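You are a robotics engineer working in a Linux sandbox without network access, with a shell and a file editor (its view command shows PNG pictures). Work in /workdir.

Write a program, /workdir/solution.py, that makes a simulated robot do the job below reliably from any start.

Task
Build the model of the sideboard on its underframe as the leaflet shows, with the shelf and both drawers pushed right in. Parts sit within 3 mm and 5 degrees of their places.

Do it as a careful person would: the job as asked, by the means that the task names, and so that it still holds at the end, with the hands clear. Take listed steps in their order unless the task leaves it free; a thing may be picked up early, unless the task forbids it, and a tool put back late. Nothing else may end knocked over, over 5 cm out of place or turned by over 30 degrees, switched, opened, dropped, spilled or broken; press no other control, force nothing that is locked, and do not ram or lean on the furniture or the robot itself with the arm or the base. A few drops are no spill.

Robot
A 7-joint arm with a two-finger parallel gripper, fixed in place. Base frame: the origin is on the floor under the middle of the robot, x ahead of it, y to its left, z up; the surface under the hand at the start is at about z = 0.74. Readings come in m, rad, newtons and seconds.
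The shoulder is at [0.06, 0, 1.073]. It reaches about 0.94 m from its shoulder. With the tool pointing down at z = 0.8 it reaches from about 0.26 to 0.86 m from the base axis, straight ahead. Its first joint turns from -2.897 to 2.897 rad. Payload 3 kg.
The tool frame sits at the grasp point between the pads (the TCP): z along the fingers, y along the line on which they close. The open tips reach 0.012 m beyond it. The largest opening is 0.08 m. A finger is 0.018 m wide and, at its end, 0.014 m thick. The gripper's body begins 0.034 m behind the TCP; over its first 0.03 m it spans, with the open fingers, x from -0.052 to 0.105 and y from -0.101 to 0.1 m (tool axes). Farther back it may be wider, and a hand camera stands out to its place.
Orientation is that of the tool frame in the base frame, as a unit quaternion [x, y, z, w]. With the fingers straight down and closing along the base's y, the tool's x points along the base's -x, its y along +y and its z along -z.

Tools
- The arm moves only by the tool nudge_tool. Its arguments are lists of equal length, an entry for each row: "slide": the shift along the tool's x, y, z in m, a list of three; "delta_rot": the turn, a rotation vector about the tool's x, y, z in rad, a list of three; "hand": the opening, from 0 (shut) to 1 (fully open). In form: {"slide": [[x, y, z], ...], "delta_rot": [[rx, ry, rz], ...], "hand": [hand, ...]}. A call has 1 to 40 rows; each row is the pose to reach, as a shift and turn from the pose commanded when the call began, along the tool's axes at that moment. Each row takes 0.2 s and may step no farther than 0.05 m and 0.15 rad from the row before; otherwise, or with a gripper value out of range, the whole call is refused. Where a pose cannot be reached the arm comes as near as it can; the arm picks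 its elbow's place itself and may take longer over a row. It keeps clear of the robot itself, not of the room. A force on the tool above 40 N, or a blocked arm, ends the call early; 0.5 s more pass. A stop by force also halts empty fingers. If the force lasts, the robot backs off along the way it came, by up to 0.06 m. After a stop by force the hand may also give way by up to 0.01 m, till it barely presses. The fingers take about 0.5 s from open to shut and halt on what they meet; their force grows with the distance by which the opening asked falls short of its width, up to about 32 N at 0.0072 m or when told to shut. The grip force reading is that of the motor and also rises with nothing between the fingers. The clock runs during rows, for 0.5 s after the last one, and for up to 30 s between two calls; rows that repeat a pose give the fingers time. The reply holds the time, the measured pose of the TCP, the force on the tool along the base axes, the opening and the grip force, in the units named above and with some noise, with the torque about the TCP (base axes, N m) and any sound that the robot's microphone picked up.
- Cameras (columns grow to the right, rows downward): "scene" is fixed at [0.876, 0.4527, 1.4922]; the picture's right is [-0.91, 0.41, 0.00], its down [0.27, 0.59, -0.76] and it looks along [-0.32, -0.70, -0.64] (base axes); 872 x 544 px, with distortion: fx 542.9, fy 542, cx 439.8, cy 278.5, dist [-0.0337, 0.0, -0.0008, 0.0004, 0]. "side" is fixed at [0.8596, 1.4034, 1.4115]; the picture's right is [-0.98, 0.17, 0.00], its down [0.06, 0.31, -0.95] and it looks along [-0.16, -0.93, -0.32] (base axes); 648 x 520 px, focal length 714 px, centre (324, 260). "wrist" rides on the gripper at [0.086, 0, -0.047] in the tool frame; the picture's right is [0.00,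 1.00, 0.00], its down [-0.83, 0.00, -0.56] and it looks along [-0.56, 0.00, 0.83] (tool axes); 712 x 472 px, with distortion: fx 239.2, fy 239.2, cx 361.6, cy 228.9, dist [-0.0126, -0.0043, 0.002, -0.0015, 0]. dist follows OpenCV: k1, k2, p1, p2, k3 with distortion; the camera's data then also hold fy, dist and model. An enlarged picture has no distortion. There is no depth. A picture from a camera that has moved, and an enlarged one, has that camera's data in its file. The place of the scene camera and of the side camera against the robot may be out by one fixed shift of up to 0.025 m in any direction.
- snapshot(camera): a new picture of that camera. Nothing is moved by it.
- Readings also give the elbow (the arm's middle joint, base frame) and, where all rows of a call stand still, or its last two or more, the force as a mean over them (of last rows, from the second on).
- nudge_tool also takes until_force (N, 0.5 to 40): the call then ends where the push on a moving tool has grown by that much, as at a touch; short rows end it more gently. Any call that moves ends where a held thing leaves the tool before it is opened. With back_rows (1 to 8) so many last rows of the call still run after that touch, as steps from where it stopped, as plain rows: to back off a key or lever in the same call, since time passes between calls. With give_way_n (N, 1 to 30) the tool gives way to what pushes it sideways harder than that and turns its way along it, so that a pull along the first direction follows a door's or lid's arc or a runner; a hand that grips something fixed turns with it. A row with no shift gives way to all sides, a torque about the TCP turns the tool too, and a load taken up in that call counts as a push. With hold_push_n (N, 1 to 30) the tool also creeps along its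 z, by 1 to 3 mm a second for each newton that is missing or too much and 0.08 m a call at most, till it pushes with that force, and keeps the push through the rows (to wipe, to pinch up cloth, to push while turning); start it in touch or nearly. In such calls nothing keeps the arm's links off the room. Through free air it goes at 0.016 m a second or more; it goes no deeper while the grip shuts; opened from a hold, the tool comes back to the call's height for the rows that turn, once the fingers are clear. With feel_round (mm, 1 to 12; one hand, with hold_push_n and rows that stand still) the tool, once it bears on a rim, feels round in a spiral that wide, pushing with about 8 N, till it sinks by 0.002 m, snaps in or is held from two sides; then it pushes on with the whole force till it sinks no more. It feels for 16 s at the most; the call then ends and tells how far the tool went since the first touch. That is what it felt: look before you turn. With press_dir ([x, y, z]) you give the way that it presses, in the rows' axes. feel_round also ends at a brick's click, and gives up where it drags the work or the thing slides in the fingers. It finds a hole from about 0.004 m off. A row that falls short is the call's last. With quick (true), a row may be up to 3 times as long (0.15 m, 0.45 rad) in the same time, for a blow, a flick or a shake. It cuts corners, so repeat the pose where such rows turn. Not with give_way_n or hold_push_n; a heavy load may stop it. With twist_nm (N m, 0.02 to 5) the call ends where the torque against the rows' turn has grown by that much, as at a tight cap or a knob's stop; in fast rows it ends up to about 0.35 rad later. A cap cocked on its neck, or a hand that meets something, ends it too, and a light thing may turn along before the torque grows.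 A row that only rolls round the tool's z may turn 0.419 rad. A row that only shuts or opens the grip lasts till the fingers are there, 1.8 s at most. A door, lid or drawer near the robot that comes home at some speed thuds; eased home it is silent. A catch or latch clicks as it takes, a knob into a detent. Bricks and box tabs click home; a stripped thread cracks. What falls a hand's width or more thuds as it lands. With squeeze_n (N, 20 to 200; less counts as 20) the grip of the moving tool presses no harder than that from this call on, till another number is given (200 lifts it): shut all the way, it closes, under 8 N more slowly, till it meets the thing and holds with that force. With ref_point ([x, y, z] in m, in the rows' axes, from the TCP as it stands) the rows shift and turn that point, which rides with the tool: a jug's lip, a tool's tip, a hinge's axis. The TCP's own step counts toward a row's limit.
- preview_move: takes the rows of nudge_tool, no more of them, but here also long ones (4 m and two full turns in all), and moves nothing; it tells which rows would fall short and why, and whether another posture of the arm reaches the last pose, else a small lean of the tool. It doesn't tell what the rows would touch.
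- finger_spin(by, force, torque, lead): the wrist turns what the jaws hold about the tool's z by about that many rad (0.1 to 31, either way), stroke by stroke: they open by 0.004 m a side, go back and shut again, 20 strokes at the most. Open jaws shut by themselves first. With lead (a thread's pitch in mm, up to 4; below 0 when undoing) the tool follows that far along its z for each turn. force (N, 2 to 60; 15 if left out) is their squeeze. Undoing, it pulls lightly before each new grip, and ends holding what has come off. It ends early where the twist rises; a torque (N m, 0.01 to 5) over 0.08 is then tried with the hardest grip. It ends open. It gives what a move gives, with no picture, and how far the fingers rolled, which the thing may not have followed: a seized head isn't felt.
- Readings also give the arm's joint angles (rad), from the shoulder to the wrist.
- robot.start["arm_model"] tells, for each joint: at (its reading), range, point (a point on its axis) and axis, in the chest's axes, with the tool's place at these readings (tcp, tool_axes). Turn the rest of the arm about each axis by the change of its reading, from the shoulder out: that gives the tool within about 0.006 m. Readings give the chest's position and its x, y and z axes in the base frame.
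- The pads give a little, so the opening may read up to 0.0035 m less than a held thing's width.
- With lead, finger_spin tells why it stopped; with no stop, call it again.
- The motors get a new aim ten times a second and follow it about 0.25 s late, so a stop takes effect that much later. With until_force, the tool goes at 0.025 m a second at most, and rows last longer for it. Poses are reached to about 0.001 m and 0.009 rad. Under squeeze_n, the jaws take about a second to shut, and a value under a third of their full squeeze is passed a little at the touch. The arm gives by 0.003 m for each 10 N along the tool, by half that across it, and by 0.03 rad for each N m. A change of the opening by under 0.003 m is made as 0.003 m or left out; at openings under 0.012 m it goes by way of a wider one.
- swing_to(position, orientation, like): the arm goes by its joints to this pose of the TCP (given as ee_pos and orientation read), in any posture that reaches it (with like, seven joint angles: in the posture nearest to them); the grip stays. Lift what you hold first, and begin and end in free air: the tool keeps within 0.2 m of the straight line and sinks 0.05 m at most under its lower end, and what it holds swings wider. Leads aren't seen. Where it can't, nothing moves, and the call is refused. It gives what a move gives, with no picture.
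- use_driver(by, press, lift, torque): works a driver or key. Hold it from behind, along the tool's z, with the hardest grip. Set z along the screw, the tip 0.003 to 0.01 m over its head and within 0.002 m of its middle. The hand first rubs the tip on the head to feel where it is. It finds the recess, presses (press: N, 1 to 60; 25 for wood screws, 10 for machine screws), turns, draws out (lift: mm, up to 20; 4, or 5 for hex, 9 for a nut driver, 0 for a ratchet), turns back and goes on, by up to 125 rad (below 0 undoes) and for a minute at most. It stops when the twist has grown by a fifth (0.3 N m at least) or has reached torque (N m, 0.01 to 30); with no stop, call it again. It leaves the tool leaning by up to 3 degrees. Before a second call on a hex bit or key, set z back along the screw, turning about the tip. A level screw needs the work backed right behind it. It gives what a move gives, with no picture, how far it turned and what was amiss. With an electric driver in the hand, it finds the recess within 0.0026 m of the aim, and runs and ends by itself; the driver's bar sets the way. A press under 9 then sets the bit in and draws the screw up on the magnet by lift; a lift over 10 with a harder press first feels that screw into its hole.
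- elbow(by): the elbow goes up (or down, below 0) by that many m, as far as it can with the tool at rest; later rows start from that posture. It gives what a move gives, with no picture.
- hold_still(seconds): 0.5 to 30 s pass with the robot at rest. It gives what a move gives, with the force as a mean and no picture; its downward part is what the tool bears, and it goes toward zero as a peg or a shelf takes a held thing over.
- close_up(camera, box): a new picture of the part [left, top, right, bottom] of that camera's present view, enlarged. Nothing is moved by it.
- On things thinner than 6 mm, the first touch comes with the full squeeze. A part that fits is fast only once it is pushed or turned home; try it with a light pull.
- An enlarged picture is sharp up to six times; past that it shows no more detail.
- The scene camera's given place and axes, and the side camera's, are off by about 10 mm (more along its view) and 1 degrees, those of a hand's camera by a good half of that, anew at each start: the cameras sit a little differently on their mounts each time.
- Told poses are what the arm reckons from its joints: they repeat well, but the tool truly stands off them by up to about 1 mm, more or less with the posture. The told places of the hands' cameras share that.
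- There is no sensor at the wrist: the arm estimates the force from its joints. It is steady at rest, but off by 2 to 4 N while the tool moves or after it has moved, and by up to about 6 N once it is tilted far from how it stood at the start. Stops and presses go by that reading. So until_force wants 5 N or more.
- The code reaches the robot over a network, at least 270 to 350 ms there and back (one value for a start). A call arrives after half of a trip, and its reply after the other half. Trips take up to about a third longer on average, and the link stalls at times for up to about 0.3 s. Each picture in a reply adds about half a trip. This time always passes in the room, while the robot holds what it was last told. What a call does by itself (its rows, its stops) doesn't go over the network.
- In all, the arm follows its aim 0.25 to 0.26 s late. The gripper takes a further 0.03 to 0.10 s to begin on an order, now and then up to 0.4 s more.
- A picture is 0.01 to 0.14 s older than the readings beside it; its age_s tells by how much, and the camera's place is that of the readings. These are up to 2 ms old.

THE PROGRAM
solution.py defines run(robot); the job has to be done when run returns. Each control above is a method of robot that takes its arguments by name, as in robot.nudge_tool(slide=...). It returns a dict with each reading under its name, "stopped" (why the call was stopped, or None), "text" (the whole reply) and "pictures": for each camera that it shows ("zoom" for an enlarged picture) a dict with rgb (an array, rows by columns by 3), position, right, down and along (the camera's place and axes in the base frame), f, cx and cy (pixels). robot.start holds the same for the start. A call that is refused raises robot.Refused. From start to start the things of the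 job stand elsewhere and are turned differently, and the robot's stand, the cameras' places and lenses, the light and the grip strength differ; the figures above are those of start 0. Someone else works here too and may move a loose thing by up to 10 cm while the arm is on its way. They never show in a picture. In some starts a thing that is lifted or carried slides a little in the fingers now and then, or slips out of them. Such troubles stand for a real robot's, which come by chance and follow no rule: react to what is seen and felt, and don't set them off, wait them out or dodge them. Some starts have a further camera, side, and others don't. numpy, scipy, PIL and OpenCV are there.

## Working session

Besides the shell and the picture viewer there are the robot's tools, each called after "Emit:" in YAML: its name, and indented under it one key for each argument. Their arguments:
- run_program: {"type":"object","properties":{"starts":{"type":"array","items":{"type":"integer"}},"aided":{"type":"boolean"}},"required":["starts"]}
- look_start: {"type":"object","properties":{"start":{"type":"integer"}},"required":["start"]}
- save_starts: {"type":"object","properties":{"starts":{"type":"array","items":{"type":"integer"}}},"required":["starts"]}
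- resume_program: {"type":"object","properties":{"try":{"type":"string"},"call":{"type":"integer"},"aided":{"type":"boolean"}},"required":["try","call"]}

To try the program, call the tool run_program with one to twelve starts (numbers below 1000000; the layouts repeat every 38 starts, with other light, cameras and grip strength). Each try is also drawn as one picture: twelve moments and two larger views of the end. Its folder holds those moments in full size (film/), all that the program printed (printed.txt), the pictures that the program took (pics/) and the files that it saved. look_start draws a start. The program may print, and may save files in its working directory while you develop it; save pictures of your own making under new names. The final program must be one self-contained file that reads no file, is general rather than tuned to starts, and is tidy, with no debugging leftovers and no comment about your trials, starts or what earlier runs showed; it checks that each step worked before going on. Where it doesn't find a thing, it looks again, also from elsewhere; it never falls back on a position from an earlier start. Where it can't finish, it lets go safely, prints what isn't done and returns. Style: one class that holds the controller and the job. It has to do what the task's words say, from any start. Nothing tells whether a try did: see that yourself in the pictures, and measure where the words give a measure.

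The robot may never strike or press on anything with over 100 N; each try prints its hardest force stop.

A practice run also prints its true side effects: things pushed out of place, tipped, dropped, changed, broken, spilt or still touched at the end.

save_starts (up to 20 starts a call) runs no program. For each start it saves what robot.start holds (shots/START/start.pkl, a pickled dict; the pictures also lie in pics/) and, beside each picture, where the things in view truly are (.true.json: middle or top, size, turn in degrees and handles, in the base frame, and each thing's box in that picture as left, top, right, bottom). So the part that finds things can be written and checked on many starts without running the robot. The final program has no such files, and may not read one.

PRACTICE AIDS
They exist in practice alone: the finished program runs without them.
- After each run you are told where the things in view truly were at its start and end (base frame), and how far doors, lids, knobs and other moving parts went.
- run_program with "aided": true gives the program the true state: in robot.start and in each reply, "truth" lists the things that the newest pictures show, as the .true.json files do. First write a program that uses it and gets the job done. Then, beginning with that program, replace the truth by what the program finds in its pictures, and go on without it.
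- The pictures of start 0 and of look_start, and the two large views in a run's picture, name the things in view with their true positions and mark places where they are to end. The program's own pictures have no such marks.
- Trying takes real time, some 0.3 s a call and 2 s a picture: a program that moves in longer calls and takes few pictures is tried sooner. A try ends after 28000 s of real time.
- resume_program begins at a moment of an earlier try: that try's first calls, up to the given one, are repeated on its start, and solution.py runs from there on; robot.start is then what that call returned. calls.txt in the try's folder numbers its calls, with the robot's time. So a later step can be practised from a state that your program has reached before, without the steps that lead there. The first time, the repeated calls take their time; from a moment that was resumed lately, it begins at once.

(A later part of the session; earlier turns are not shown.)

```bash
cd /workdir; cat src/65_handle.py
```

```text
    # ------------------------------------------------------------ handling

    def effort(self, tool, opening, *without):
        """Near zero where the arm gets to this pose with ease and the hand has room, above one where not."""
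        table = flat(0, 0, self.table), np.array([box(3000, 3000, (-600, -4))])
        hands = [(shifted(tool, UP * height), hand_boxes(opening)) for height in (0, 0.04)]
        room = clearance(hands, self.solids(*without) + [ROBOT_COLUMN, table], 0.02)
        failures = sum(norm((tool - failed)[:3, 3]) < 0.01 and norm(rotvec(inv(tool) @ failed)) < 0.3 for failed in self.failed_grips)
        return (max(strain(tool), strain(shifted(tool, UP * 0.07)), 0.3 * cramp(to_polar(tool)), (0.235 - stretch(tool)) / 0.02) + 0.45 * failures
                + 0.03 * abs(to_polar(tool)[3]) + max(0, 4 * MM - room) / (2 * MM) + 0.1 * (1 - room / 0.02))

    def take(self, part, grip):
        """Look at a part from above its grip, close on it and lift it; tells whether that worked."""
        base = part.base or part
        self.opening = grip.opening
        goal = part.pose @ grip.pose
        self.travel(within_reach(shifted(goal, UP * 0.07)), goal, within_reach(shifted(goal, UP * 0.08)))
        view = self.look(apply(base.pose, SHAPES[base.kind].points) if base is not part else None)
        if not self.locate(view, base):
            self.seek(base)
            return False
        if base is not part:
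            loose = 10 * part.handled
            spread = np.array([0.3 + 0.1 * loose, 2, 0.2, 2, 4 + 10 * loose, 4 + loose]) * MM
            part.pose = self.measure([view], part, spread, (MM, 0, 0, 0, 0.17, 0) if loose else None).pose
        goal = part.pose @ grip.pose
        depth = apply(part.pose, corners(SHAPES[part.kind]))[:, 2].max() - goal[2, 3] + 0.015
        self.line(shifted(goal, UP * (depth + 4 * MM)))
        if self.reach_down(goal):
            self.set_hand(0)
            if abs(self.reply["gripper_width"] - grip.width + 1.5 * MM) < 2.6 * MM:
                off = inv(self.tool()) @ goal
                self.hold = pose(off[:3, 3] * (1, 0, 1), rotvec(off) * (0, 1, 0)) @ inv(grip.pose)
                self.held, self.grip, part.base = part, grip, None
                self.line(within_reach(shifted(self.aim, UP * 0.05)), 0.012)
                self.check_hold(self.look())
                if base is part:
                    self.make_room()
                return True
            self.set_hand(grip.opening)
        self.failed_grips.append(goal)
        self.line(within_reach(shifted(self.aim, UP * 0.05)))
        return False

    def reach_down(self, goal):
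        """Bring the open fingers down to a grip; where their tips get to the table, they end just clear of it."""
        gap = lowest_point(goal, self.opening) - self.table
        if gap > 1.2 * MM:
            return self.line(goal, 4 * MM, until_force=9)
        goal = shifted(goal, -UP * (gap + 0.6 * MM))
        if not self.line(shifted(goal, UP * 3.5 * MM), 4 * MM, 0, until_force=9):
            return False
        self.line(goal, 0.8 * MM, free=False)
        return self.line(shifted(goal, UP * (self.tool()[2, 3] - goal[2, 3] + 0.9 * MM)), free=False)

    def make_room(self):
        """Take the part in the hand a little aside if it hangs close beside something."""
        def room(tool):
            return clearance(placed(SHAPES[self.held.kind], tool @ self.hold) + [(tool, hand_boxes(WIDEST))], others, 0.02)

        others = self.solids()
        if room(self.aim) < 8 * MM:
            self.line(max((shifted(self.aim, way) for way in 7 * np.c_[TAPS[5:], np.zeros(8)]), key=room), 0.005)

    def has_slid(self):
        """Is the part in the hand far from where it was gripped?"""
        return apart(SHAPES[self.held.kind], self.hold, inv(self.grip.pose)) > 8 * MM

    def carrying(self, where):
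        """The tool pose that puts the part in the hand at this pose."""
        return where @ inv(self.hold)

    def sight(self, base, seat, aside, *then):
        """From beside the seat, see both the part in the hand and the thing that is to take it."""
        for _ in range(3):
            self.travel(self.carrying(base.pose @ shifted(seat, aside)), *[self.carrying(base.pose @ shifted(seat, way)) for way in then])
            if self.locate(self.check_hold(self.look()), base):
                return
            self.seek(base)
        raise Stuck(f"the {base.kind} can't be made out")

    def steady(self, goal):
        """Go to the goal, and turn off it and back till the tool's attitude is right for the part in it."""
        self.line(goal)
        levers = apply(self.hold, corners(SHAPES[self.held.kind]))
        for _ in range(4):
            error = rotvec(inv(goal) @ self.tool())
            if norm(np.cross(error, levers)).max() < 0.65 * MM:
                break
            self.send([goal @ pose(turn=-error / norm(error) * 0.012)] + [goal] * 2)

    def height_over(self, target):
        """How far the part in the hand has still to sink, at its highest corner."""
        points = corners(SHAPES[self.held.kind])
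        return (apply(self.tool() @ self.hold, points) - apply(target, points))[:, 2].max()

    def enter(self, target, rim):
        """Tap round till the part is past a rim of its seat; gives where the seat proved to be."""
        def over(spot, height):
            return self.carrying(shifted(spot, UP * (rim + height)))

        if not self.line(over(target, 3 * MM), 8 * MM, 0, until_force=9):
            return None
        self.steady(over(target, 2.5 * MM))
        for x, y in TAPS:
            spot = target @ flat(x, y)
            lift = [over(spot, 2 * MM)] * 3 if x or y else []
            self.send(lift + [over(spot, height * MM) for height in (0.5, -1.5, -3, -3)], free=False)
            log('     TAP %s rim %.1f at %.1f %.1f left %.1f' % (self.held.kind, rim / MM, x / MM, y / MM, (self.height_over(target) - rim) / MM))  #DEV
            if self.height_over(target) < rim - 1.4 * MM:
                return spot
        return None

    def lower(self, base, seat, rims, aside, rest=0.0):
        """Lower the part in the hand into its seat and let go; tells whether it went in.

        rims are the heights (mm) over the seat at which it has to find its way, rest where it is let go.
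        """
        part, rest = self.held, (rest + 0.3) * MM
        for _ in range(3):
            self.sight(base, seat, np.add(aside, (0, 0, rims[0] + 28)) * MM, UP * (rims[0] + 25) * MM, 0 * UP, UP * 0.07)
            target = base.pose @ seat
            self.line(self.carrying(shifted(target, UP * (rims[0] + 25) * MM)), 0.04, 0)
            for rim in rims:
                target = self.enter(target, rim * MM)
                if target is None:
                    break
            else:
                self.line(self.carrying(shifted(target, UP * rest)), 2 * MM, free=False, until_force=8)
                if "board" in part.kind:
                    self.measure_hold(self.look())
                log('     LEFT %.1f' % ((self.height_over(target) - rest) / MM))  #DEV
                if self.height_over(target) < rest + (1.6 if base is self.model else 8) * MM:
                    self.let_go(base, seat)
                    return True
            self.line(shifted(self.aim, UP * (rims[0] * MM + 0.02 - self.height_over(base.pose @ seat))), 0.01, free=False)
        return False

    def let_go(self, base=None, seat=None, away=UP * 0.07):
        part = self.held
        part.pose, part.base, part.seat = self.tool() @ self.hold, base, seat
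        self.held = None
        if base is self.model and part.kind in PANELS:
            self.cage()
        self.set_hand(self.grip.opening)
        self.line(within_reach(shifted(self.aim, away)), 0.015)

    def cage(self):
        """Keep the fingers close beside a panel, without holding it, till it stands at rest."""
        self.set_hand(8.5 * MM)
        self.send([self.aim] * 4, free=False)

    def sits_well(self, part, spread, search):
        """Look at a part that was let go and tell whether it is in its seat."""
        view = self.look()
        part.pose = part.base.pose @ part.seat
        self.locate(view, part.base)
        fit = self.measure([view], part, np.array(spread) * MM, np.array(search) * MM)
        off = unseated(SHAPES[part.kind], fit.pose, part.pose)
        log('     SITS %s off %.1f sup %.2f' % (part.kind, off / MM, fit.support))  #DEV
        if off > 2.2 * MM:
            part.pose = fit.pose
        return fit.support > 0.5 and off <= 2.2 * MM

    def free_spot(self, solids, tools, *spots, yaws=(0, -0.4, 0.4)):
        """A pose on the table, its y turned so from straight away, with room for these solids and easy for these tool poses."""
        bare = np.uint8(height_map(self.solids() + [ROBOT_COLUMN], 0) == 0)
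        rooms = np.minimum(cv2.distanceTransform(bare, cv2.DIST_L2, 5) * MAP_CELL, self.ground + 0.03)
        spots = np.array([*spots] + [flat(*from_polar(bearing, distance, 0)[:2, 3], self.table, bearing - np.pi / 2 + yaw)
                                     for bearing in to_polar(self.model.pose)[0] + np.arange(-1, 1.01, 0.08)
                                     for distance in np.arange(0.34, 0.72, 0.03) for yaw in yaws])
        room = rooms[cells_of(carried(filling(solids, 0.02), spots))].min(1)
        behind = apply(inv(self.model.pose), spots[:, :3, 3])[:, 1] > -0.03
        merits = (np.minimum(room, 0.07) - 0.2 * (room < 0.005) - 0.03 * behind
                  - 0.02 * norm(spots[:, :3, 3] - self.aim[:3, 3]) - 0.05 * np.abs(norm(spots[:, :2, 3] - SHOULDER[:2]) - 0.53))
        best, most = None, -np.inf
        for k in np.argsort(-merits):
            if merits[k] > most + 0.008:
                merit = merits[k] - 0.06 * sum(self.effort(spots[k] @ tool, WIDEST) for tool in tools)
                best, most = (spots[k], merit) if merit > most else (best, most)
        return best

    def free_slots(self, kind):
        """The racks and their empty slots in which a part of this kind can stand."""
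        racks = [rack for rack in self.things if kind in RACK_CONTENTS.get(rack.kind, ()) or kind in PANELS and rack.kind in RACK_CONTENTS]
        return [(rack, in_slot(k)) for rack in racks for k in range(6)
                if all(norm((other.seat - in_slot(k))[:3, 3]) > 0.01 for other in self.members(rack))]

    def best_slot(self):
        """The best slot for the part in the hand, if there is one that the hand gets to, now and to take the part again."""
        def effort(rack, seat):
            again = min(self.effort(rack.pose @ seat @ turn @ next_grip(self.held.kind, EYE), 0.016) for turn in (EYE, HALF_TURN))
            return max(self.effort(self.carrying(rack.pose @ seat), self.grip.opening), again - 0.6)

        slots = [(rack, seat @ turn) for rack, seat in self.free_slots(self.held.kind) for turn in (EYE, HALF_TURN)]
        return min((slot for slot in slots if effort(*slot) < 1.2), default=None,
                   key=lambda slot: effort(*slot) + 8 * slot[1][0, 3] + (self.held.kind not in RACK_CONTENTS[slot[0].kind]))

    def set_down(self):
        """Put the part in the hand away: a plate into a rack or on its end where the hand can, anything else flat on the table."""
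        part, slot = self.held, self.best_slot()
        part.handled = True
        if slot and self.lower(*slot, (22,), (0, 0, 0)):
            part.pose = part.base.pose @ part.seat
            return
        if part.kind == "shelf" and self.hold[2, 0] < 0:
            self.hold = self.hold @ HALF_TURN
        stands = part.kind in PLATES and self.hold[2, 2] < -0.5
        rest = EYE if stands else min(lying(part.kind), key=lambda rest: self.carrying(rest)[2, 2])

        def tool_on(spot):
            tool = self.carrying(spot @ rest)
            return shifted(tool, UP * (0.3 * MM + max(0, spot[2, 3] - lowest_point(tool, WIDEST))))

        homes = [thing.home for thing in self.things if "board" in thing.kind and "board" in part.kind]
        spot = self.free_spot([(rest, SHAPES[part.kind].hull[None])], [tool_on(EYE), next_grip(part.kind, rest)],
                              *homes, *[home @ HALF_TURN for home in homes], yaws=np.arange(12) * np.pi / 6 if part.kind in PLATES else (0, -0.4, 0.4))
        log('NOTE down', 'stands' if stands else 'lies', to_polar(tool_on(spot)), 'effort %.2f then %.2f' % (self.effort(tool_on(spot), WIDEST), self.effort(spot @ next_grip(part.kind, rest), WIDEST)), pv(inv(self.model.pose) @ spot))  #DEV
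        self.travel(within_reach(shifted(tool_on(spot), UP * 0.04)), tool_on(spot))
        self.check_hold(self.look())
        self.line(shifted(tool_on(spot), UP * 0.012))
        self.line(shifted(tool_on(spot), UP * 3 * MM), 3 * MM, 0, free=False, until_force=10)
        self.line(shifted(self.aim, UP * -3.3 * MM), 0.9 * MM, free=False)
        self.let_go()
        part.pose = spot @ rest

    def spare_grip(self, part, where):
        """The best grip by which to move a part that is at this pose: its effort, the like pose that it counts from, and the grip."""
        def trouble(effort, _, grip):
            return effort + (effort > 1) + grip.pose[2, 2] - 4 * grip.pose[2, 3] + grip.toll

        options = [(self.effort(where @ turn @ grip.pose, grip.opening, part), where @ turn, grip) for turn in like_poses(part.kind)
                   for grip in spare_grips(part.kind) if (where @ turn @ grip.pose)[2, 2] < -0.5]
        return min(options, default=(np.inf, where, None), key=lambda option: trouble(*option))

    def drag(self, part, worst):
        """Draw a part, under the tips of the shut fingers, to where gripping it takes less effort than this; tells whether it could."""
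        def room(way):
            return clearance(placed(SHAPES[part.kind], shifted(part.pose, way)), others, 0.002)

        def trouble(tool, way):
            tip = apply(tool, (0, 0, 0.012))
            efforts = [self.effort(shifted(tool, way * share), 0, part) for share in np.linspace(0, 1, 1 + int(np.ceil(norm(way) / 0.05)))]
            return max(efforts) + 5 * norm(tip - middle) + 20 * (tip[2] - middle[2])

        others, middle = self.solids(part) + [ROBOT_COLUMN], apply(part.pose, SHAPES[part.kind].hull.mean(0))
        ways = []
        for heading in (flat(0, 0, 0, yaw_of(self.model.pose) + angle)[:3, 0] for angle in np.arange(16) * np.pi / 8):
            free = itertools.takewhile(lambda way: room(way) > room(0) - 2 * MM and self.ground[cells_of(middle + way)] > min(0, self.ground[cells_of(middle)] - 0.005),
                                       np.outer(np.arange(0.015, 0.3, 0.015), heading))
            ways += [(self.spare_grip(part, shifted(part.pose, way))[0], way) for way in list(free)[::-4]]
        tools = [from_polar(*to_polar(pose(tip + 2 * MM * UP))[:3], twist, 0, lean) @ at_mm(0, 0, -12 - 12 * abs(lean))
                 for tip in upper_face(part.kind, part.pose) for twist in np.arange(-3, 7) * np.pi / 6 for lean in (0, -0.45, 0.45)]
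        tools = sorted(tools, key=lambda tool: trouble(tool, 0 * UP))[:16]
        for effort, way in sorted((option for option in ways if option[0] <= worst), key=lambda option: min(option[0], 99) + 3 * norm(option[1])):
            tool = min(tools, key=lambda tool: trouble(tool, way))
            if trouble(tool, way) < 2.2:
                break
        else:
            return False
        log('NOTE drag', way, to_polar(tool), 'trouble %.2f' % trouble(tool, way), 'then %.2f' % effort)  #DEV
        self.opening = 0
        self.travel(within_reach(shifted(tool, UP * 0.07)), tool, shifted(tool, way))
        self.line(shifted(tool, UP * 0.012))
        for _ in range(4):
            self.line(shifted(self.aim, UP * -0.024), 3 * MM, free=False, until_force=6)
            left = (shifted(tool, way) - self.aim)[:3, 3] * (1, 1, 0)
            start = shifted(self.aim, left * min(1, 4 * MM / norm(left)))
            self.send(rows_between(self.aim, start, 1.5 * MM) + rows_between(start, shifted(self.aim, left), 8 * MM), free=False, hold_push_n=6)
            if not self.reply["stopped"]:
                break
        self.aim, self.aim_doubt = self.tool(), 1.0
        part.pose = shifted(part.pose, (self.aim - tool)[:3, 3] * (1, 1, 0))
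        self.line(within_reach(shifted(self.aim, UP * 0.07)), 0.015)
        self.opening = WIDEST
        self.seek(part)
        return True

    def bring_near(self, part):
        """Move a part that can't be gripped as its seat asks to a place where it can."""
        effort, part.pose, grip = self.spare_grip(part, part.pose)
        log('NOTE near effort %.2f' % effort, grip and pv(grip.pose), grip and to_polar(part.pose @ grip.pose))  #DEV
        if effort > (2 if part.base else 1.2) and self.drag(part, np.inf if effort > 2.6 else effort - 0.3):
            return
        if effort > 2.6:
            raise Stuck(f"the hand has no room to take the {part.kind}")
        if self.take(part, grip):
            self.set_down()
```

```bash
cd /workdir; cat src/60_handle.py; cat src/70_job.py
```

```text
    def measure(self, views, part, spread, search=None, *also):
        """Fit a part to the views, where it is thought to be, at these poses and at the best place of a search; nothing is changed by it."""
        shape, others = SHAPES[part.kind], self.solids(part)
        starts = [part.pose, *also] + ([] if search is None else [search_pose(views, shape, part.pose, others, search)])
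        return self.likeliest(views, part, shape, [fit_pose(views, shape, where, others, spread, part.pose) for where in starts])

    def likeliest(self, views, part, shape, fits):
        """The fit of a part that suits the views best together with all that it leaves in sight."""
        def worth(fit):
            cover = [(at, boxes + np.array([[-MM], [MM]])) for at, boxes in placed(shape, fit.pose)]
            return fit.worth + sum(fit_pose(views, self.whole(base, part), base.pose, self.solids(part, base, *self.members(base)) + cover, LYING).worth
                                   for base in self.members(None) if base is not part)

        if all(apart(shape, fits[0].pose, fit.pose) < 1.5 * MM for fit in fits):
            return fits[-1]
        log('     likeliest', ' '.join('%.1f:%.2f/%.0f/%.0f' % (apart(shape, fits[0].pose, fit.pose) / MM, fit.support, fit.worth, worth(fit)) for fit in fits))  #DEV
        return max(fits, key=worth)

    def locate(self, view, base):
        """Bring a thing on the table, with all that sits in it, up to date from this view; tells whether it is made out."""
        level = flat(*base.pose[:2, 3], self.table, yaw_of(base.pose))
        rest = inv(level) @ base.pose if apart(SHAPES[base.kind], level, base.pose) > 4 * MM else EYE
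        shape, others = join([(self.whole(base), rest)]), self.solids(base, *self.members(base))
        for reach, least in ((4 * MM, 0.4 if base.faint else 0.55), (12 * MM, 0.66)):
            where = search_pose([view], shape, base.pose @ inv(rest), others, np.array([1, 1, 0, 0, 0, 6]) * reach)
            fit = fit_pose([view], shape, where, others, LYING, level)
            log('     locate %s sup %.2f n%d d %s' % (base.kind, fit.support, fit.count, pv(rest @ inv(base.pose) @ fit.pose)))  #DEV
            if fit.count >= 40 and fit.support > least:
                self.shift_whole(base, fit.pose @ rest)
                base.faint = False
                return True
        return False

    def seek(self, base, *likely):
        """Look round for a thing that isn't made out where it stood; these poses of it are likely.

        If it proves to be there after all, it only shows faintly from where it was looked at.
        """
        bearing, radius = to_polar(base.pose @ pose(SHAPES[base.kind].hull.mean(0)))[:2]
        views = []
        for reach, least, tour in ((0.16, 0.72, ((-0.12, -0.06, 0.5), (0, 0.05, 0), (0.12, -0.06, -0.5))),
                                   (0.3, 0.58, ((0.2, 0.04, -1.2), (0, -0.16, 0), (-0.2, 0.04, 1.2)))):
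            for sideways, outward, twist in tour:
                near = np.clip(radius + outward, 0.32, 0.72)
                self.travel(from_polar(bearing + sideways / near, near, self.table + 0.29, twist))
                views.append(self.look())
            pickle.dump((views, self.things, [t is base for t in self.things].index(True), likely, self.table), open('seek%04d.pkl' % self.robot.n, 'wb'))  #DEV
            fit = self.best_pose(views, base, reach, likely)
            log('NOTE seek', base.kind, fit and '%.2f %s w%.0f' % (fit.support, pv(fit.pose), fit.worth))  #DEV
            if fit and fit.support > least and fit.worth * fit.support > 200:
                base.faint = apart(SHAPES[base.kind], base.pose, fit.pose) < 2.5 * MM
                self.shift_whole(base, fit.pose)
                if base.kind == "drawer":
                    self.tell_front(views, base)
                return
            likely += (fit.pose,) if fit else ()
        raise Stuck(f"the {base.kind} was not found again")

    def best_pose(self, views, base, reach, likely):
        """The best fit of a thing near where it was last known; a part may also lean on something or stand on edge."""
        shape, without = self.whole(base), [base, *self.members(base)]
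        others, middle = self.solids(*without), apply(base.pose, shape.hull.mean(0))
        known = join([(SHAPES[thing.kind], thing.pose) for thing in self.things if self.stands(thing, without)])
        printed = self.solids(base, *(thing for thing in self.things if thing.kind != "leaflet"))
        views = [ignoring(view, known, printed) for view in views]

        def found(rest, levels, count):
            return self.find(views, shape, levels, middle, reach, without, False, rest, count)[:2]

        def settled(poses):
            fits = (settle(views, shape, where, others) for where in poses)
            return [fit for fit in fits if clearance([(fit.pose, shape.hull.mean(0) + np.zeros((1, 2, 3)))], others) > 0.5 * MM]

        def top_down(rest):
            heights = apply(rest, corners(shape))[:, 2] / MM
            return np.arange(heights.max(), heights.min() + (3 if np.ptp(heights) < 60 else -4), -8)

        def merit(fit):
            return fit.worth * fit.support

        rest = lying(base.kind)[0]
        fits = found(rest, (36, 47, 144) if base is self.model else LEVELS.get(base.kind, top_down(rest)), 10)
        for fit in fits:
            fit.worth *= 1.15
        if base.kind in PARTS:
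            fits += settled(fit.pose for fit in fits) + [settle(views, shape, where, others) for where in likely]
            if max((fit.support for fit in fits if fit.worth > 300), default=0) < 0.8:
                guesses = sorted((fit for rest in leaning(base.kind) for fit in found(rest, top_down(rest), 3)), key=merit)
                fits += settled(fit.pose for fit in guesses[-14:])
        if not fits:
            return None
        best = max(fits, key=merit)
        where = max((best.pose @ turn for turn in like_poses(base.kind)), key=lambda where: where[2, 2])
        sides = [fit_pose(views, shape, where @ turn, others, np.full(6, 0.2 * MM)) for turn in (EYE, HALF_TURN)]
        best.pose = max(sides, key=lambda fit: fit.worth * (1 + 0.03 * fit.pose[:3, 0] @ base.pose[:3, 0])).pose
        return best

    def centre_hold(self):
        """The pads keep every part midway between them: put it where the camera has seen that middle so far."""
        self.hold = shifted(self.hold, (0, np.median(self.middles) - (self.hold @ self.grip.pose)[1, 3], 0))

    def measure_hold(self, view, *earlier, far=True):
        """See how the part sits in the fingers: it may have slid along the pads and turned about their axis."""
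        shape = SHAPES[self.held.kind]
        self.centre_hold()
        in_hand = join([(shape, self.hold)])
        in_hand.weight *= 1 + 4 * np.abs(in_hand.along[:, 1])
        view.hand, others = view.hand[:1], self.solids()
        views = [view] + [SimpleNamespace(**{**vars(view), "image": other.image}) for other in earlier]
        kept = fit_pose(views, in_hand, view.tool, others, np.array([0.2 * MM, 0.5 * MM, 0.2 * MM, 0.0015, 0.002, 0.0015]))
        log('     kept %.2f w%.0f %s' % (kept.support, kept.worth, pv(inv(view.tool) @ kept.pose)))  #DEV
        slides = [pose(-view.tool[2, :3] * (1, 0, 1) * sink * MM, (0, turn, 0)) for sink in (0, 8, 16, 24) for turn in (0, -0.14, 0.14)]
        fits = [kept]
        for slide in slides[:None if far and kept.support < 0.78 else 1]:
            slid = view.tool @ slide
            for share in (1, 0.4):
                slid = search_pose(views, in_hand, slid, others, np.array([5 * MM, 0, 5 * MM, 0, 0.08, 0]) * share, 7)
            slid = fit_pose(views, in_hand, slid, others, np.array([2 * MM, 0.3 * MM, 2 * MM, 0.0015, 0.03, 0.0015]))
            if slid.support > kept.support + (0.1 if slide is slides[0] else 0.2) and slid.worth > 1.1 * kept.worth:
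                fits.append(slid)
        fit = self.likeliest([view], self.held, in_hand, fits)
        self.hold = inv(view.tool) @ fit.pose @ self.hold
        self.middles.append((self.hold @ self.grip.pose)[1, 3])
        log('     middle %.2f of %.2f' % (self.middles[-1] / MM, np.median(self.middles) / MM))  #DEV
        self.centre_hold()
        view.hand += placed(shape, view.tool @ self.hold)
        return fit  #DEV

    def check_hold(self, view):
        """Measure the hold; if the part seems to have slid, see it before another background, too. Gives the last view."""
        hold = self.hold
        self.measure_hold(view)
        if apart(SHAPES[self.held.kind], hold, self.hold) < 2.5 * MM:
            return view
        log('NOTE again', self.held.kind, pv(self.hold @ inv(hold)))  #DEV
        self.line(shifted(self.aim, UP * 8 * MM), 4 * MM)
        self.hold, again = hold, self.look()
        self.measure_hold(again, view)
        log('NOTE   ...', pv(self.hold @ inv(hold)))  #DEV
        return again
    # ------------------------------------------------------------ the steps of the leaflet

    def mount(self, kind, seats, grips, put_in, prepare=None):
        """Fetch a part of this kind and put it into one of the seats, anew if it doesn't sit well."""
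        def effort(part, grip):
            return self.effort(part.pose @ grip.pose, grip.opening, part)

        def trouble(part, seat, grip):
            tool = self.model.pose @ seat @ grip.pose
            polar = to_polar(tool)
            return (effort(part, grip) + to_polar(part.pose)[1] + strain(tool) + 0.05 * abs(polar[3])
                    + 0.2 * cramp(polar - (0, 0.1, 0, 0, 0, 0)))

        parts = [part for part in self.all_of(kind) if part.base is not self.model]
        for _ in range(20):
            part, seat, grip = min(itertools.product(parts, seats, grips), key=lambda option: trouble(*option))
            parts, misplaced, origin = [part], part.base is self.model, (part.base, part.pose)
            log('MOUNT', kind, 'effort %.2f' % effort(part, grip), 'polar', to_polar(part.pose @ grip.pose))  #DEV
            if misplaced and effort(part, grip) > 3:
                if kind in self.inspect():
                    break
                return
            try:
                if not misplaced and effort(part, grip) > (2 if part.handled else np.clip(self.spare_grip(part, part.pose)[0], 1.2, 2)):
                    self.bring_near(part)
                    continue
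                if prepare and not misplaced:
                    prepare()
                if self.take(part, grip) and not (misplaced or self.has_slid()) and put_in(part, seat):
                    return
                if self.held:
                    self.set_down()
            except Lost:
                if self.recover(part, *origin, seat):
                    return
        raise Stuck(f"a {kind} could not be put in")

    def recover(self, part, base, origin, seat):
        """Find a part that has slipped out of the fingers; tells whether it fell into its seat."""
        self.ck('lost')  #DEV
        shape, seated = SHAPES[part.kind], self.model.pose @ seat
        part.handled = False
        self.set_hand(self.grip.opening)
        self.line(within_reach(shifted(self.aim, UP * 0.07)))
        slots = [rack.pose @ seat for rack, seat in self.free_slots(part.kind)]
        self.seek(part, *[where for where in (origin, seated, *slots) if norm((where - part.pose)[:2, 3]) < 0.05])
        if apart(shape, part.pose, seated) < 2.2 * MM:
            part.base, part.seat, part.pose = self.model, seat, seated
        elif base is not self.model and apart(shape, part.pose, origin) < 4 * MM:
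            part.base = base
        return part.base is self.model

    def fit_board(self, kind, y):
        """The second board of a pair is let go early, since the first is in the fingers' way."""
        top, second = kind == "top board", y < 0
        seats = [at_mm(0, y, 133, yaw) for yaw in (0, 180)] if top else [at_mm(0, y, 36, 180 * second)]
        depth = 4.5 if second else 9

        def put_in(part, seat):
            return (self.lower(self.model, seat, (10.5 if top else 8,), (0, -95 - y, 0), depth + 0.3 if second else 0)
                    and self.sits_well(part, (0.5, 0.5, 2, 10, 10, 4), (0, 0, 6, 0, 40, 0)))
        self.mount(kind, seats, board_grips(depth, 17 if top and not second else 0), put_in, (lambda: self.right_panels(y)) if top else None)

    def fit_upright(self, kind, x, yaws):
        def put_in(part, seat):
            return (self.lower(self.model, seat, (10.5,), (-11 if x > 0 else 11, 0, 0))
                    and self.sits_well(part, (0.5, 0.5, 1, 5, 15, 10), (0, 0, 0, 0, 80, 0)))
        self.mount(kind, [at_mm(x, 0, 36.5, yaw) for yaw in yaws], face_grips(kind), put_in)

    def fit_panel(self, kind, x, y):
        def stands(part):
            return self.sits_well(part, (0.5, 0.7, 1, 5, 15, 6), (0, 0, 0, 0, 130, 0))

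        def put_in(part, seat):
            if not self.lower(self.model, seat, (92, 6), (0, -np.sign(y) * 11, 0)):
                return False
            if stands(part):
                return True
            self.stand_up(part)
            return stands(part)
        self.mount(kind, [at_mm(x, y, 41, yaw) for yaw in (90, -90)], face_grips(kind), put_in)

    def stand_up(self, panel):
        """Bring a panel that leans in its groove upright between the fingers."""
        log('NOTE stand up', panel.kind, pv(inv(self.model.pose @ panel.seat) @ panel.pose))  #DEV
        grip = min((panel.seat @ tool_at(0, 0, 90, yaw) for yaw in (90, -90)), key=lambda grip: abs(to_polar(self.model.pose @ grip)[3] - 0.5))
        self.opening = 0.034
        self.travel(shifted(self.model.pose @ grip, UP * 0.06), self.model.pose @ grip)
        self.locate(self.look(), self.model)
        self.line(shifted(self.model.pose @ grip, UP * 0.025))
        if self.line(self.model.pose @ grip, 4 * MM, until_force=6):
            for opening in (0.028, 0.022, 0.016):
                self.set_hand(opening)
            self.cage()
            self.set_hand(0.014)
        self.line(shifted(self.aim, UP * 0.06), 0.015)

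    def right_panels(self, y):
        """See to it that the panels on this side of the model stand straight, as the top board's groove asks."""
        panels = [part for part in self.members(self.model) if part.kind in PANELS and part.seat[1, 3] * y > 0]
        for _ in range(4):
            for part in panels:
                part.pose = self.model.pose @ part.seat
            view = self.view_model(tool_at(0, 1.7 * y + 20, 250, 90))
            fits = [self.measure([view], part, np.array([0.5, 0.7, 1, 5, 15, 6]) * MM, (0, 0, 0, 0, 0.13, 0)) for part in panels]
            leaning = [part for part, fit in zip(panels, fits) if apart(SHAPES[part.kind], fit.pose, part.pose) > 2.5 * MM]
            log('NOTE panels', ' '.join('%.1f/%.2f' % (apart(SHAPES[part.kind], fit.pose, part.pose) / MM, fit.support) for part, fit in zip(panels, fits)))  #DEV
            if not leaning:
                return
            for part in leaning:
                self.stand_up(part)
        raise Stuck("the panels don't stand straight")

    def level_shelf(self):
        """Rest the shelf's far edge on the table and sink the hand, so that the shelf swings up in the fingers.

        Its near end rides up a little along the pads as it does.
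        """
        spot = self.free_spot([(EYE, np.array([box(90, (-70, 35), 1)]))], [tool_at(0, -45, 28, 90)]) @ at_mm(0, 30, 0)
        pivot, hand = (inv(self.hold) @ SHELF_PIVOT)[:3, 3], (spot @ tool_at(0, 0, 0, 90))[:3, :3]

        def shelf_at(slope):
            return spot @ pose(turn=(-slope, 0, 0)) @ at_mm(0, 0, 2.5) @ SHELF_LEVEL

        slopes = np.linspace(np.arcsin(-self.hold[2, 2]), np.radians(17), 16)
        rows = [pose(apply(shelf_at(slope), pivot), hand) @ inv(SHELF_PIVOT) for slope in slopes]
        self.travel(shifted(rows[0], UP * 0.03), rows[0], rows[-1], shifted(rows[-1], UP * 0.05))
        self.line(shifted(rows[0], UP * 2 * MM), 5 * MM, until_force=8)
        self.send(rows + rows[-1:], free=False)
        self.hold = inv(rows[-1]) @ shelf_at(slopes[-1]) @ pose((0.5 * MM, 0, 0), (0, -0.046, 0))
        self.line(shifted(self.aim, UP * 0.05), 0.012)
        view = self.look()
        view.hand = view.hand[:1]
        self.hold = inv(view.tool) @ search_pose([view], SHAPES["shelf"], view.tool @ self.hold, [], (2.5 * MM, 0, 0, 0, 0.035, 0), 8)
        self.check_hold(view)

    def shove(self, view, point):
        """How far the model has been pushed back or tipped at this point of it."""
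        shape, others, where = self.whole(self.model), self.solids(self.model, *self.members(self.model)), self.model.pose
        found = search_pose([view], shape, where @ at_mm(0, 3, 0), others, (0, 7 * MM, 0, 0.04, 0, 0), 8)
        fit = fit_pose([view], shape, found, others, np.array([1 * MM, 4 * MM, 1 * MM, 0.03, 0.002, 0.02]), where)
        log('     shove sup %.2f %s' % (fit.support, pv(inv(where) @ fit.pose)))  #DEV
        return apply(inv(where) @ fit.pose, point)[1] - point[1] if fit.support > 0.45 else 0.01

    def slide_in(self, seat):
        """Slide the part in the hand into its bay, as far as the hand can go, and let go.

        How it sits in the fingers is seen from a little lower, where no edge of the model lies behind its far end.
        """
        def before(way, lower=0.0):
            return self.carrying(self.model.pose @ shifted(seat, (0.7 * aside, -way, 0.7 * (up + MM) - lower)))

        def gets_to(way):
            self.line(before(way), 2.5 * MM, free=False, until_force=10)
            view, hold = self.look(), self.hold
            self.measure_hold(view, far=False)
            moved, self.hold = apart(SHAPES[self.held.kind], hold, self.hold), hold
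            shove = self.shove(view, seat[:3, 3] * (1, 0, 1) - (0, 0.045, 0))
            log('     SLIDE %.0f at %.1f %.1f shove %.1f held %.1f' % (way / MM, aside / MM, up / MM, shove / MM, moved / MM))  #DEV
            return shove < 1.5 * MM + 0.1 * (BAY_DEPTH - way) and moved < 2 * MM + 0.2 * (BAY_DEPTH - way)

        stand_off = (0, -BAY_DEPTH - 0.026, -0.01), (0, -0.02, 0), (0, -0.045, 0.025)
        self.sight(self.model, seat, *stand_off)
        for up, aside in TAPS[:5]:
            self.line(before(BAY_DEPTH + 8 * MM, 0.01), 5 * MM)
            if not self.locate(self.check_hold(self.look()), self.model):
                self.sight(self.model, seat, *stand_off)
            self.line(before(BAY_DEPTH + 7 * MM), 5 * MM)
            self.steady(before(BAY_DEPTH + 3 * MM))
            if all(gets_to(BAY_DEPTH - depth * MM) for depth in (4, 12)):
                break
            self.line(before(BAY_DEPTH + 8 * MM), 5 * MM, 0)
        else:
            self.line(before(BAY_DEPTH + 0.025), 5 * MM)
            return False
        others, fingers = self.solids(), hand_boxes(WIDEST)
        way = next((way for way in np.arange(20, 60) * MM if clearance([(before(way), fingers)], others) > 2 * MM), 0.06)
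        log('     way %.1f' % (way / MM))  #DEV
        self.line(before(way), 4 * MM, free=False, until_force=10)
        self.let_go(self.model, seat, self.model.pose[:3, :3] @ (0, -0.025, 0.025))
        return True

    def view_model(self, tool, points=None):
        """Look at the model from this pose in its frame, and bring it up to date."""
        for _ in range(3):
            self.travel(within_reach(self.model.pose @ tool))
            view = self.look(None if points is None else apply(self.model.pose, points))
            if self.locate(view, self.model):
                return view
            self.seek(self.model)
        raise Stuck("the model can't be made out")

    def sticks_out(self, part, way):
        """How far the shelf or a drawer, thought to be about this way out of its bay, is seen to stand out."""
        part.pose = self.model.pose @ shifted(part.seat, (0, -way, 0))
        front = np.array([box((-50, 128), (-60 - way / MM, -30), (30, 144))])
        view = self.view_model(tool_at(BAYS[2], -14, 190, 90), filling([(EYE, front)], 1))
        along = np.abs(part.seat[1, :3])
        fit = self.measure([view], part, np.r_[0.5 * MM + 4 * MM * along, 0.01, 0.01, 0.01], np.r_[8 * MM * along, 0, 0, 0],
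                           *[self.model.pose @ part.seat] * bool(0 < way < 0.012))
        log('     WAY %.2f %s' % (fit.support, pv(inv(self.model.pose) @ fit.pose @ inv(part.seat))))  #DEV
        return (part.seat - inv(self.model.pose) @ fit.pose)[1, 3] if fit.support > 0.45 else way + 0.012

    def push_home(self, part, point, lean):
        """Push a part right in with the tips of the shut fingers at this point of it (mm), watching the model."""
        spot = apply(part.seat, np.array(point) * MM)

        def before(way):
            return self.model.pose @ flat(*spot - (0, way, 0)) @ tool_at(0, 0, 0, 90, -lean) @ at_mm(9, 0, -12)

        self.opening = 0
        left = (part.seat - inv(self.model.pose) @ part.pose)[1, 3]
        for beyond in (0.7, 1.5, 1.5, 2.3):
            self.travel(before(left + 0.022), before(0))
            if not self.locate(self.look(), self.model):
                left = self.sticks_out(part, left)
                continue
            self.line(before(left + 0.014))
            for way in np.linspace(left, -beyond * MM, 2 + int(abs(left) / (7 * MM)))[1:]:
                self.line(before(way), 2.5 * MM, free=False, until_force=12)
                part.pose = self.model.pose @ shifted(part.seat, (0, -way, 0))
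                if way > 0 and self.shove(self.look(), spot) > 2.5 * MM:
                    log('NOTE shoved at %.1f' % (way / MM))  #DEV
                    break
            self.line(before(way + 6 * MM), 2 * MM, 0, free=False)
            self.line(before(way + 0.028))
            left = self.sticks_out(part, max(way, 0))
            part.pose = self.model.pose @ shifted(part.seat, (0, -left, 0))
            if left < (1.4 if beyond < 2 else 3) * MM:
                return True
        raise Stuck(f"the {part.kind} doesn't go right in")

    def fit_shelf(self):
        def put_in(part, seat):
            self.level_shelf()
            self.ck('shelf level')  #DEV
            return self.slide_in(seat) and self.push_home(part, (1.6, 0, 80.5), 24)
        self.mount("shelf", [at_mm(BAYS[2], 36.15, 89.2) @ SHELF_LEVEL], SHELF_GRIPS, put_in)

    def fit_drawer(self, z, grips, lean):
        def put_in(part, seat):
            return self.slide_in(seat) and self.push_home(part, KNOB[:3, 3] / MM, lean)
        self.mount("drawer", [at_mm(BAYS[2], -3.85, z)], grips, put_in)

    def steps(self):
        """The leaflet's steps in their order: a name, a method and its arguments."""
        sides = (("back", 22.5), ("front", -22.5))
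        return ([(f"{side} bottom board", self.fit_board, "bottom board", y) for side, y in sides]
                + [("grooved upright", self.fit_upright, "grooved upright", STATIONS[k], [yaw]) for k, yaw in ((2, 180), (3, 0))]
                + [("upright", self.fit_upright, "upright", STATIONS[k], (0, 180)) for k in (1, 0, 4)]
                + [("back panel", self.fit_panel, f"{size} panel", x, 38.65) for size, x in zip(("wide", "narrow", "narrow", "wide"), BAYS)]
                + [("door", self.fit_panel, "door", x, -38.65) for x in BAYS[::3]]
                + [(f"{side} top board", self.fit_board, "top board", y) for side, y in sides]
                + [("shelf", self.fit_shelf), ("lower drawer", self.fit_drawer, 47, drawer_grips(22), 33),
                   ("upper drawer", self.fit_drawer, 91.9, drawer_grips(22, 8), 15)])

    def inspect(self):
        """The kinds of the parts that a look over the whole model shows out of place."""
        def amiss(part):
            shape = SHAPES[part.kind]
            seated = fit_pose(views, shape, part.pose, self.solids(part), np.array([0.4, 0.4, 0.4, 2, 2, 2]) * MM)
            fit = self.measure(views, part, np.array([1, 1, 1, 10, 10, 10]) * MM, np.array([4, 4, 4, 0, 0, 0]) * MM)
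            off = unseated(shape, fit.pose, part.pose)
            log('NOTE inspect %s %.1f %.2f:%.2f %d' % (part.kind, off / MM, fit.support, seated.support, fit.count)) if off > 2.5 * MM else 0  #DEV
            return fit.count > 100 and (fit.support < 0.35 or off > 3 * MM and fit.support > seated.support + 0.15)

        for part in self.members(self.model):
            part.pose = self.model.pose @ part.seat
        views = [self.view_model(tool_at(x, -40, 215, 90)) for x in (-70, 70)]
        return [part.kind for part in self.members(self.model) if amiss(part)]

    def withdraw(self):
        """Put down what the hand holds, and take it clear of everything."""
        with suppress(Stuck, Lost, self.robot.Refused):
            if self.held:
                self.set_down()
        with suppress(Stuck, Lost, self.robot.Refused):
            if self.held:
                self.line(shifted(self.aim, UP * (self.table - self.aim[2, 3])), 5 * MM, free=False, until_force=6)
                self.let_go()
            self.travel(from_polar(to_polar(self.aim)[0], 0.42, 1.08))

    def build(self):
        """Do the whole job, and say what is left of it."""
        steps = self.steps()
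        try:
            self.survey()
            while self.done < len(steps):
                name, method, *arguments = steps[self.done]
                log('STEP', self.done, name)  #DEV
                method(*arguments)
                self.done += 1
                self.ck('done %d' % self.done)  #DEV
            amiss = self.inspect()
            print(f"All parts are put in, but these seem out of place: {', '.join(amiss)}." if amiss else "The sideboard is built.")
        except (Stuck, self.robot.Refused) as trouble:
            print(f"Stopped: {trouble}. Not done: {', '.join(step[0] for step in steps[self.done:]) or 'the last check'}.")
        self.withdraw()
```

```bash
cd /workdir; grep -n -E "^(CK|NOTE|MOUNT|LOST|STUCK|Stopped|[A-Z]{3,})|stopped in|locate|kept" runs/044_start73/log.txt | cut -c1-200 | sed -n 1,200p
```

```text
28:CK 18 surveyed real 178
29:STEP 0 back bottom board
30:MOUNT bottom board effort 0.12 polar [-1.    0.5   0.75  1.79  0.   -0.  ]
34:     locate bottom board sup 0.93 n541 d [-0.58 0.05 -0.11 | -2.5 -0.5 -2.0]
38:LOST stopped in row 6: the held thing left the tool; the commanded pose is now the measured one
39:CK 24 lost real 223
51:NOTE seek bottom board 0.89 [327.57 -416.98 740.27 | 1.6 -3.0 -2358.5] w3899
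52:MOUNT bottom board effort 0.12 polar [-1.    0.5   0.75  1.78  0.   -0.  ]
56:     locate bottom board sup 0.92 n552 d [-0.90 -0.79 -0.24 | -2.9 0.2 -1.5]
62:     kept 0.85 w2629 [0.15 0.77 -0.10 | -0.3 0.0 -3.3]
68:     kept 0.86 w2639 [0.01 0.43 -0.00 | -0.3 -0.1 -0.4]
71:     locate underframe sup 0.86 n292 d [-2.08 -0.07 -0.60 | 2.1 1.7 -0.2]
83:     kept 0.84 w2607 [-0.04 0.06 0.00 | -0.2 2.6 0.2]
90:     locate underframe sup 0.91 n755 d [1.44 0.84 0.80 | -0.8 -0.9 -5.7]
93:CK 53 done 1 real 331
94:STEP 1 front bottom board
95:MOUNT bottom board effort 0.08 polar [-0.25  0.54  0.76  1.01 -0.    0.  ]
99:     locate bottom board sup 0.93 n542 d [1.02 0.64 -0.16 | -0.7 -1.6 0.1]
105:     kept 0.87 w2532 [0.11 0.02 0.00 | -0.5 -0.2 -2.2]
111:     kept 0.88 w2567 [0.01 -0.02 0.02 | -0.2 -0.2 -0.1]
114:     locate underframe sup 0.98 n465 d [0.27 0.25 -0.34 | 1.0 0.2 0.8]
122:     kept 0.86 w2369 [-0.05 0.01 0.05 | 0.1 0.0 -0.0]
129:     locate underframe sup 0.93 n1029 d [0.08 0.08 0.45 | -1.6 -2.0 -1.2]
132:CK 71 done 2 real 399
133:STEP 2 grooved upright
134:MOUNT grooved upright effort 0.86 polar [-0.16  0.75  0.83  0.88 -0.   -0.  ]
138:     locate upright rack sup 0.72 n1406 d [-1.13 0.62 0.46 | -1.5 0.9 -0.3]
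145:     kept 0.89 w736 [-0.13 0.22 0.00 | 3.5 3.2 1.6]
149:LOST stopped in row 11: the held thing left the tool; the commanded pose is now the measured one
150:CK 79 lost real 435
162:NOTE seek grooved upright 0.84 [642.10 -154.87 743.06 | -627.0 -1477.2 -626.2] w1240
163:MOUNT grooved upright effort 51.83 polar [-0.18  0.54  0.74 -2.19 -0.91 -1.28]
164:NOTE near effort 0.19 [8.80 0.00 106.30 | -2221.4 0.0 2221.4] [-0.26  0.6   0.75 -0.54 -0.    0.  ]
168:     locate grooved upright sup 0.88 n194 d [0.38 -0.30 0.21 | 0.4 -0.8 -0.1]
176:     kept 0.93 w906 [-0.45 -0.07 -0.40 | 1.1 -1.3 -3.4]
240:NOTE unwind
284:     kept 0.35 w201 [-0.59 -0.46 0.16 | -0.1 -5.3 -0.7]
288:NOTE again grooved upright [4.25 -0.00 0.19 | -0.3 -28.2 -0.1]
291:     kept 0.39 w465 [0.57 0.29 0.84 | 5.4 -3.8 -4.4]
295:NOTE   ... [4.17 -0.00 0.23 | -0.7 -27.6 -0.1]
296:     locate upright rack sup 0.00 n0 d [-4.00 -4.00 0.00 | 0.0 0.0 -24.0]
297:     locate upright rack sup 0.00 n0 d [-12.00 -12.00 0.00 | -0.0 0.0 -72.0]
315:NOTE seek upright rack 0.35 [838.72 -84.79 740.08 | 0.3 0.3 -574.0] w42
326:NOTE seek upright rack 0.88 [859.70 -189.35 739.78 | 0.5 -1.2 -857.3] w779
347:     kept 0.69 w309 [0.46 -0.04 0.68 | 1.5 -4.0 -1.7]
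351:NOTE again grooved upright [0.78 0.01 0.08 | 3.0 -71.8 -1.1]
354:     kept 0.70 w558 [0.52 0.08 0.64 | 2.1 -5.7 -2.4]
358:NOTE   ... [0.76 0.01 0.11 | 5.0 -71.4 -0.6]
359:     locate upright rack sup 0.00 n0 d [-4.00 -4.00 0.00 | -0.0 0.0 -24.0]
360:     locate upright rack sup 0.00 n0 d [-12.00 -12.00 0.00 | 0.0 0.0 -72.0]
378:NOTE seek upright rack 0.31 [976.92 -255.25 740.77 | -1.4 -0.7 -2390.2] w36
389:NOTE seek upright rack 0.89 [859.69 -189.11 739.82 | 0.5 -0.3 -856.7] w893
414:     kept 0.78 w238 [0.55 0.16 0.45 | 0.5 -2.6 -0.2]
418:NOTE again grooved upright [1.53 0.01 -0.20 | 0.4 -84.9 1.3]
421:     kept 0.79 w442 [0.74 0.18 0.32 | 0.5 -3.5 -0.5]
425:NOTE   ... [0.52 0.02 0.28 | 0.8 -75.2 1.5]
426:     locate upright rack sup 0.00 n0 d [-4.00 -4.00 0.00 | -0.0 0.0 -24.0]
427:     locate upright rack sup 0.00 n0 d [-12.00 -12.00 0.00 | 0.0 0.0 -72.0]
442:NOTE seek upright rack 0.32 [977.23 -257.12 740.18 | 1.3 -1.8 -2456.5] w110
452:NOTE seek upright rack 0.88 [859.92 -188.46 739.43 | 0.3 -1.8 -858.8] w993
473:     kept 0.83 w270 [0.31 -0.14 0.40 | -0.9 -0.2 0.4]
477:NOTE again grooved upright [1.49 0.02 -0.33 | -1.3 -76.7 1.3]
480:     kept 0.83 w466 [0.27 0.02 0.43 | -0.8 -0.8 0.8]
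484:NOTE   ... [1.46 0.05 -0.31 | -1.5 -76.4 1.3]
485:     locate upright rack sup 0.00 n0 d [-4.00 -4.00 0.00 | -0.0 0.0 -24.0]
486:     locate upright rack sup 0.00 n0 d [-12.00 -12.00 0.00 | -0.0 -0.0 -72.0]
496:NOTE seek upright rack 0.33 [956.55 -234.72 740.72 | -0.7 -3.5 -2418.0] w139
506:NOTE seek upright rack 0.88 [859.71 -188.89 739.74 | 0.4 -1.6 -854.9] w1188
510:     kept 0.86 w876 [-0.27 0.04 -0.09 | 0.5 -6.3 -0.1]
513:     locate upright rack sup 0.00 n0 d [-4.00 -4.00 0.00 | 0.0 0.0 -24.0]
514:     locate upright rack sup 0.00 n0 d [-12.00 -12.00 0.00 | 0.0 -0.0 -72.0]
524:NOTE seek upright rack 0.33 [818.02 -84.72 740.05 | 1.0 1.3 -774.9] w55
534:NOTE seek upright rack 0.88 [859.79 -188.98 739.56 | 0.1 -1.9 -855.6] w1137
538:     kept 0.91 w936 [0.28 0.06 0.18 | 2.1 -4.8 1.0]
541:     locate upright rack sup 0.00 n0 d [-4.00 -4.00 -0.00 | -0.0 0.0 -24.0]
542:     locate upright rack sup 0.00 n0 d [-12.00 -12.00 0.00 | 0.0 -0.0 -72.0]
552:NOTE seek upright rack 0.33 [956.61 -235.06 740.15 | 0.7 -3.0 -2433.2] w128
562:NOTE seek upright rack 0.87 [859.89 -188.91 739.51 | 0.5 -2.7 -856.0] w1174
563: 293 t776 send n59 {'until_force': 6} err [0.74 1.01 69.98 | -8.0 -0.6 -0.5] F[-1.0, -0.8, -1.9] q-0.5,0.9,0.0,1.5,-0.0,0.8,-1.2 w59.8 [-17.59 82.89 31.78 | 1.5 -1312.4 -21.6] stopped in row 6: th
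564:       {'stopped in row 6': "the force on the tool changed by as much as was asked; the commanded pose now lies on the row's line, as far along as the tool got"}
569:END real 1575
```

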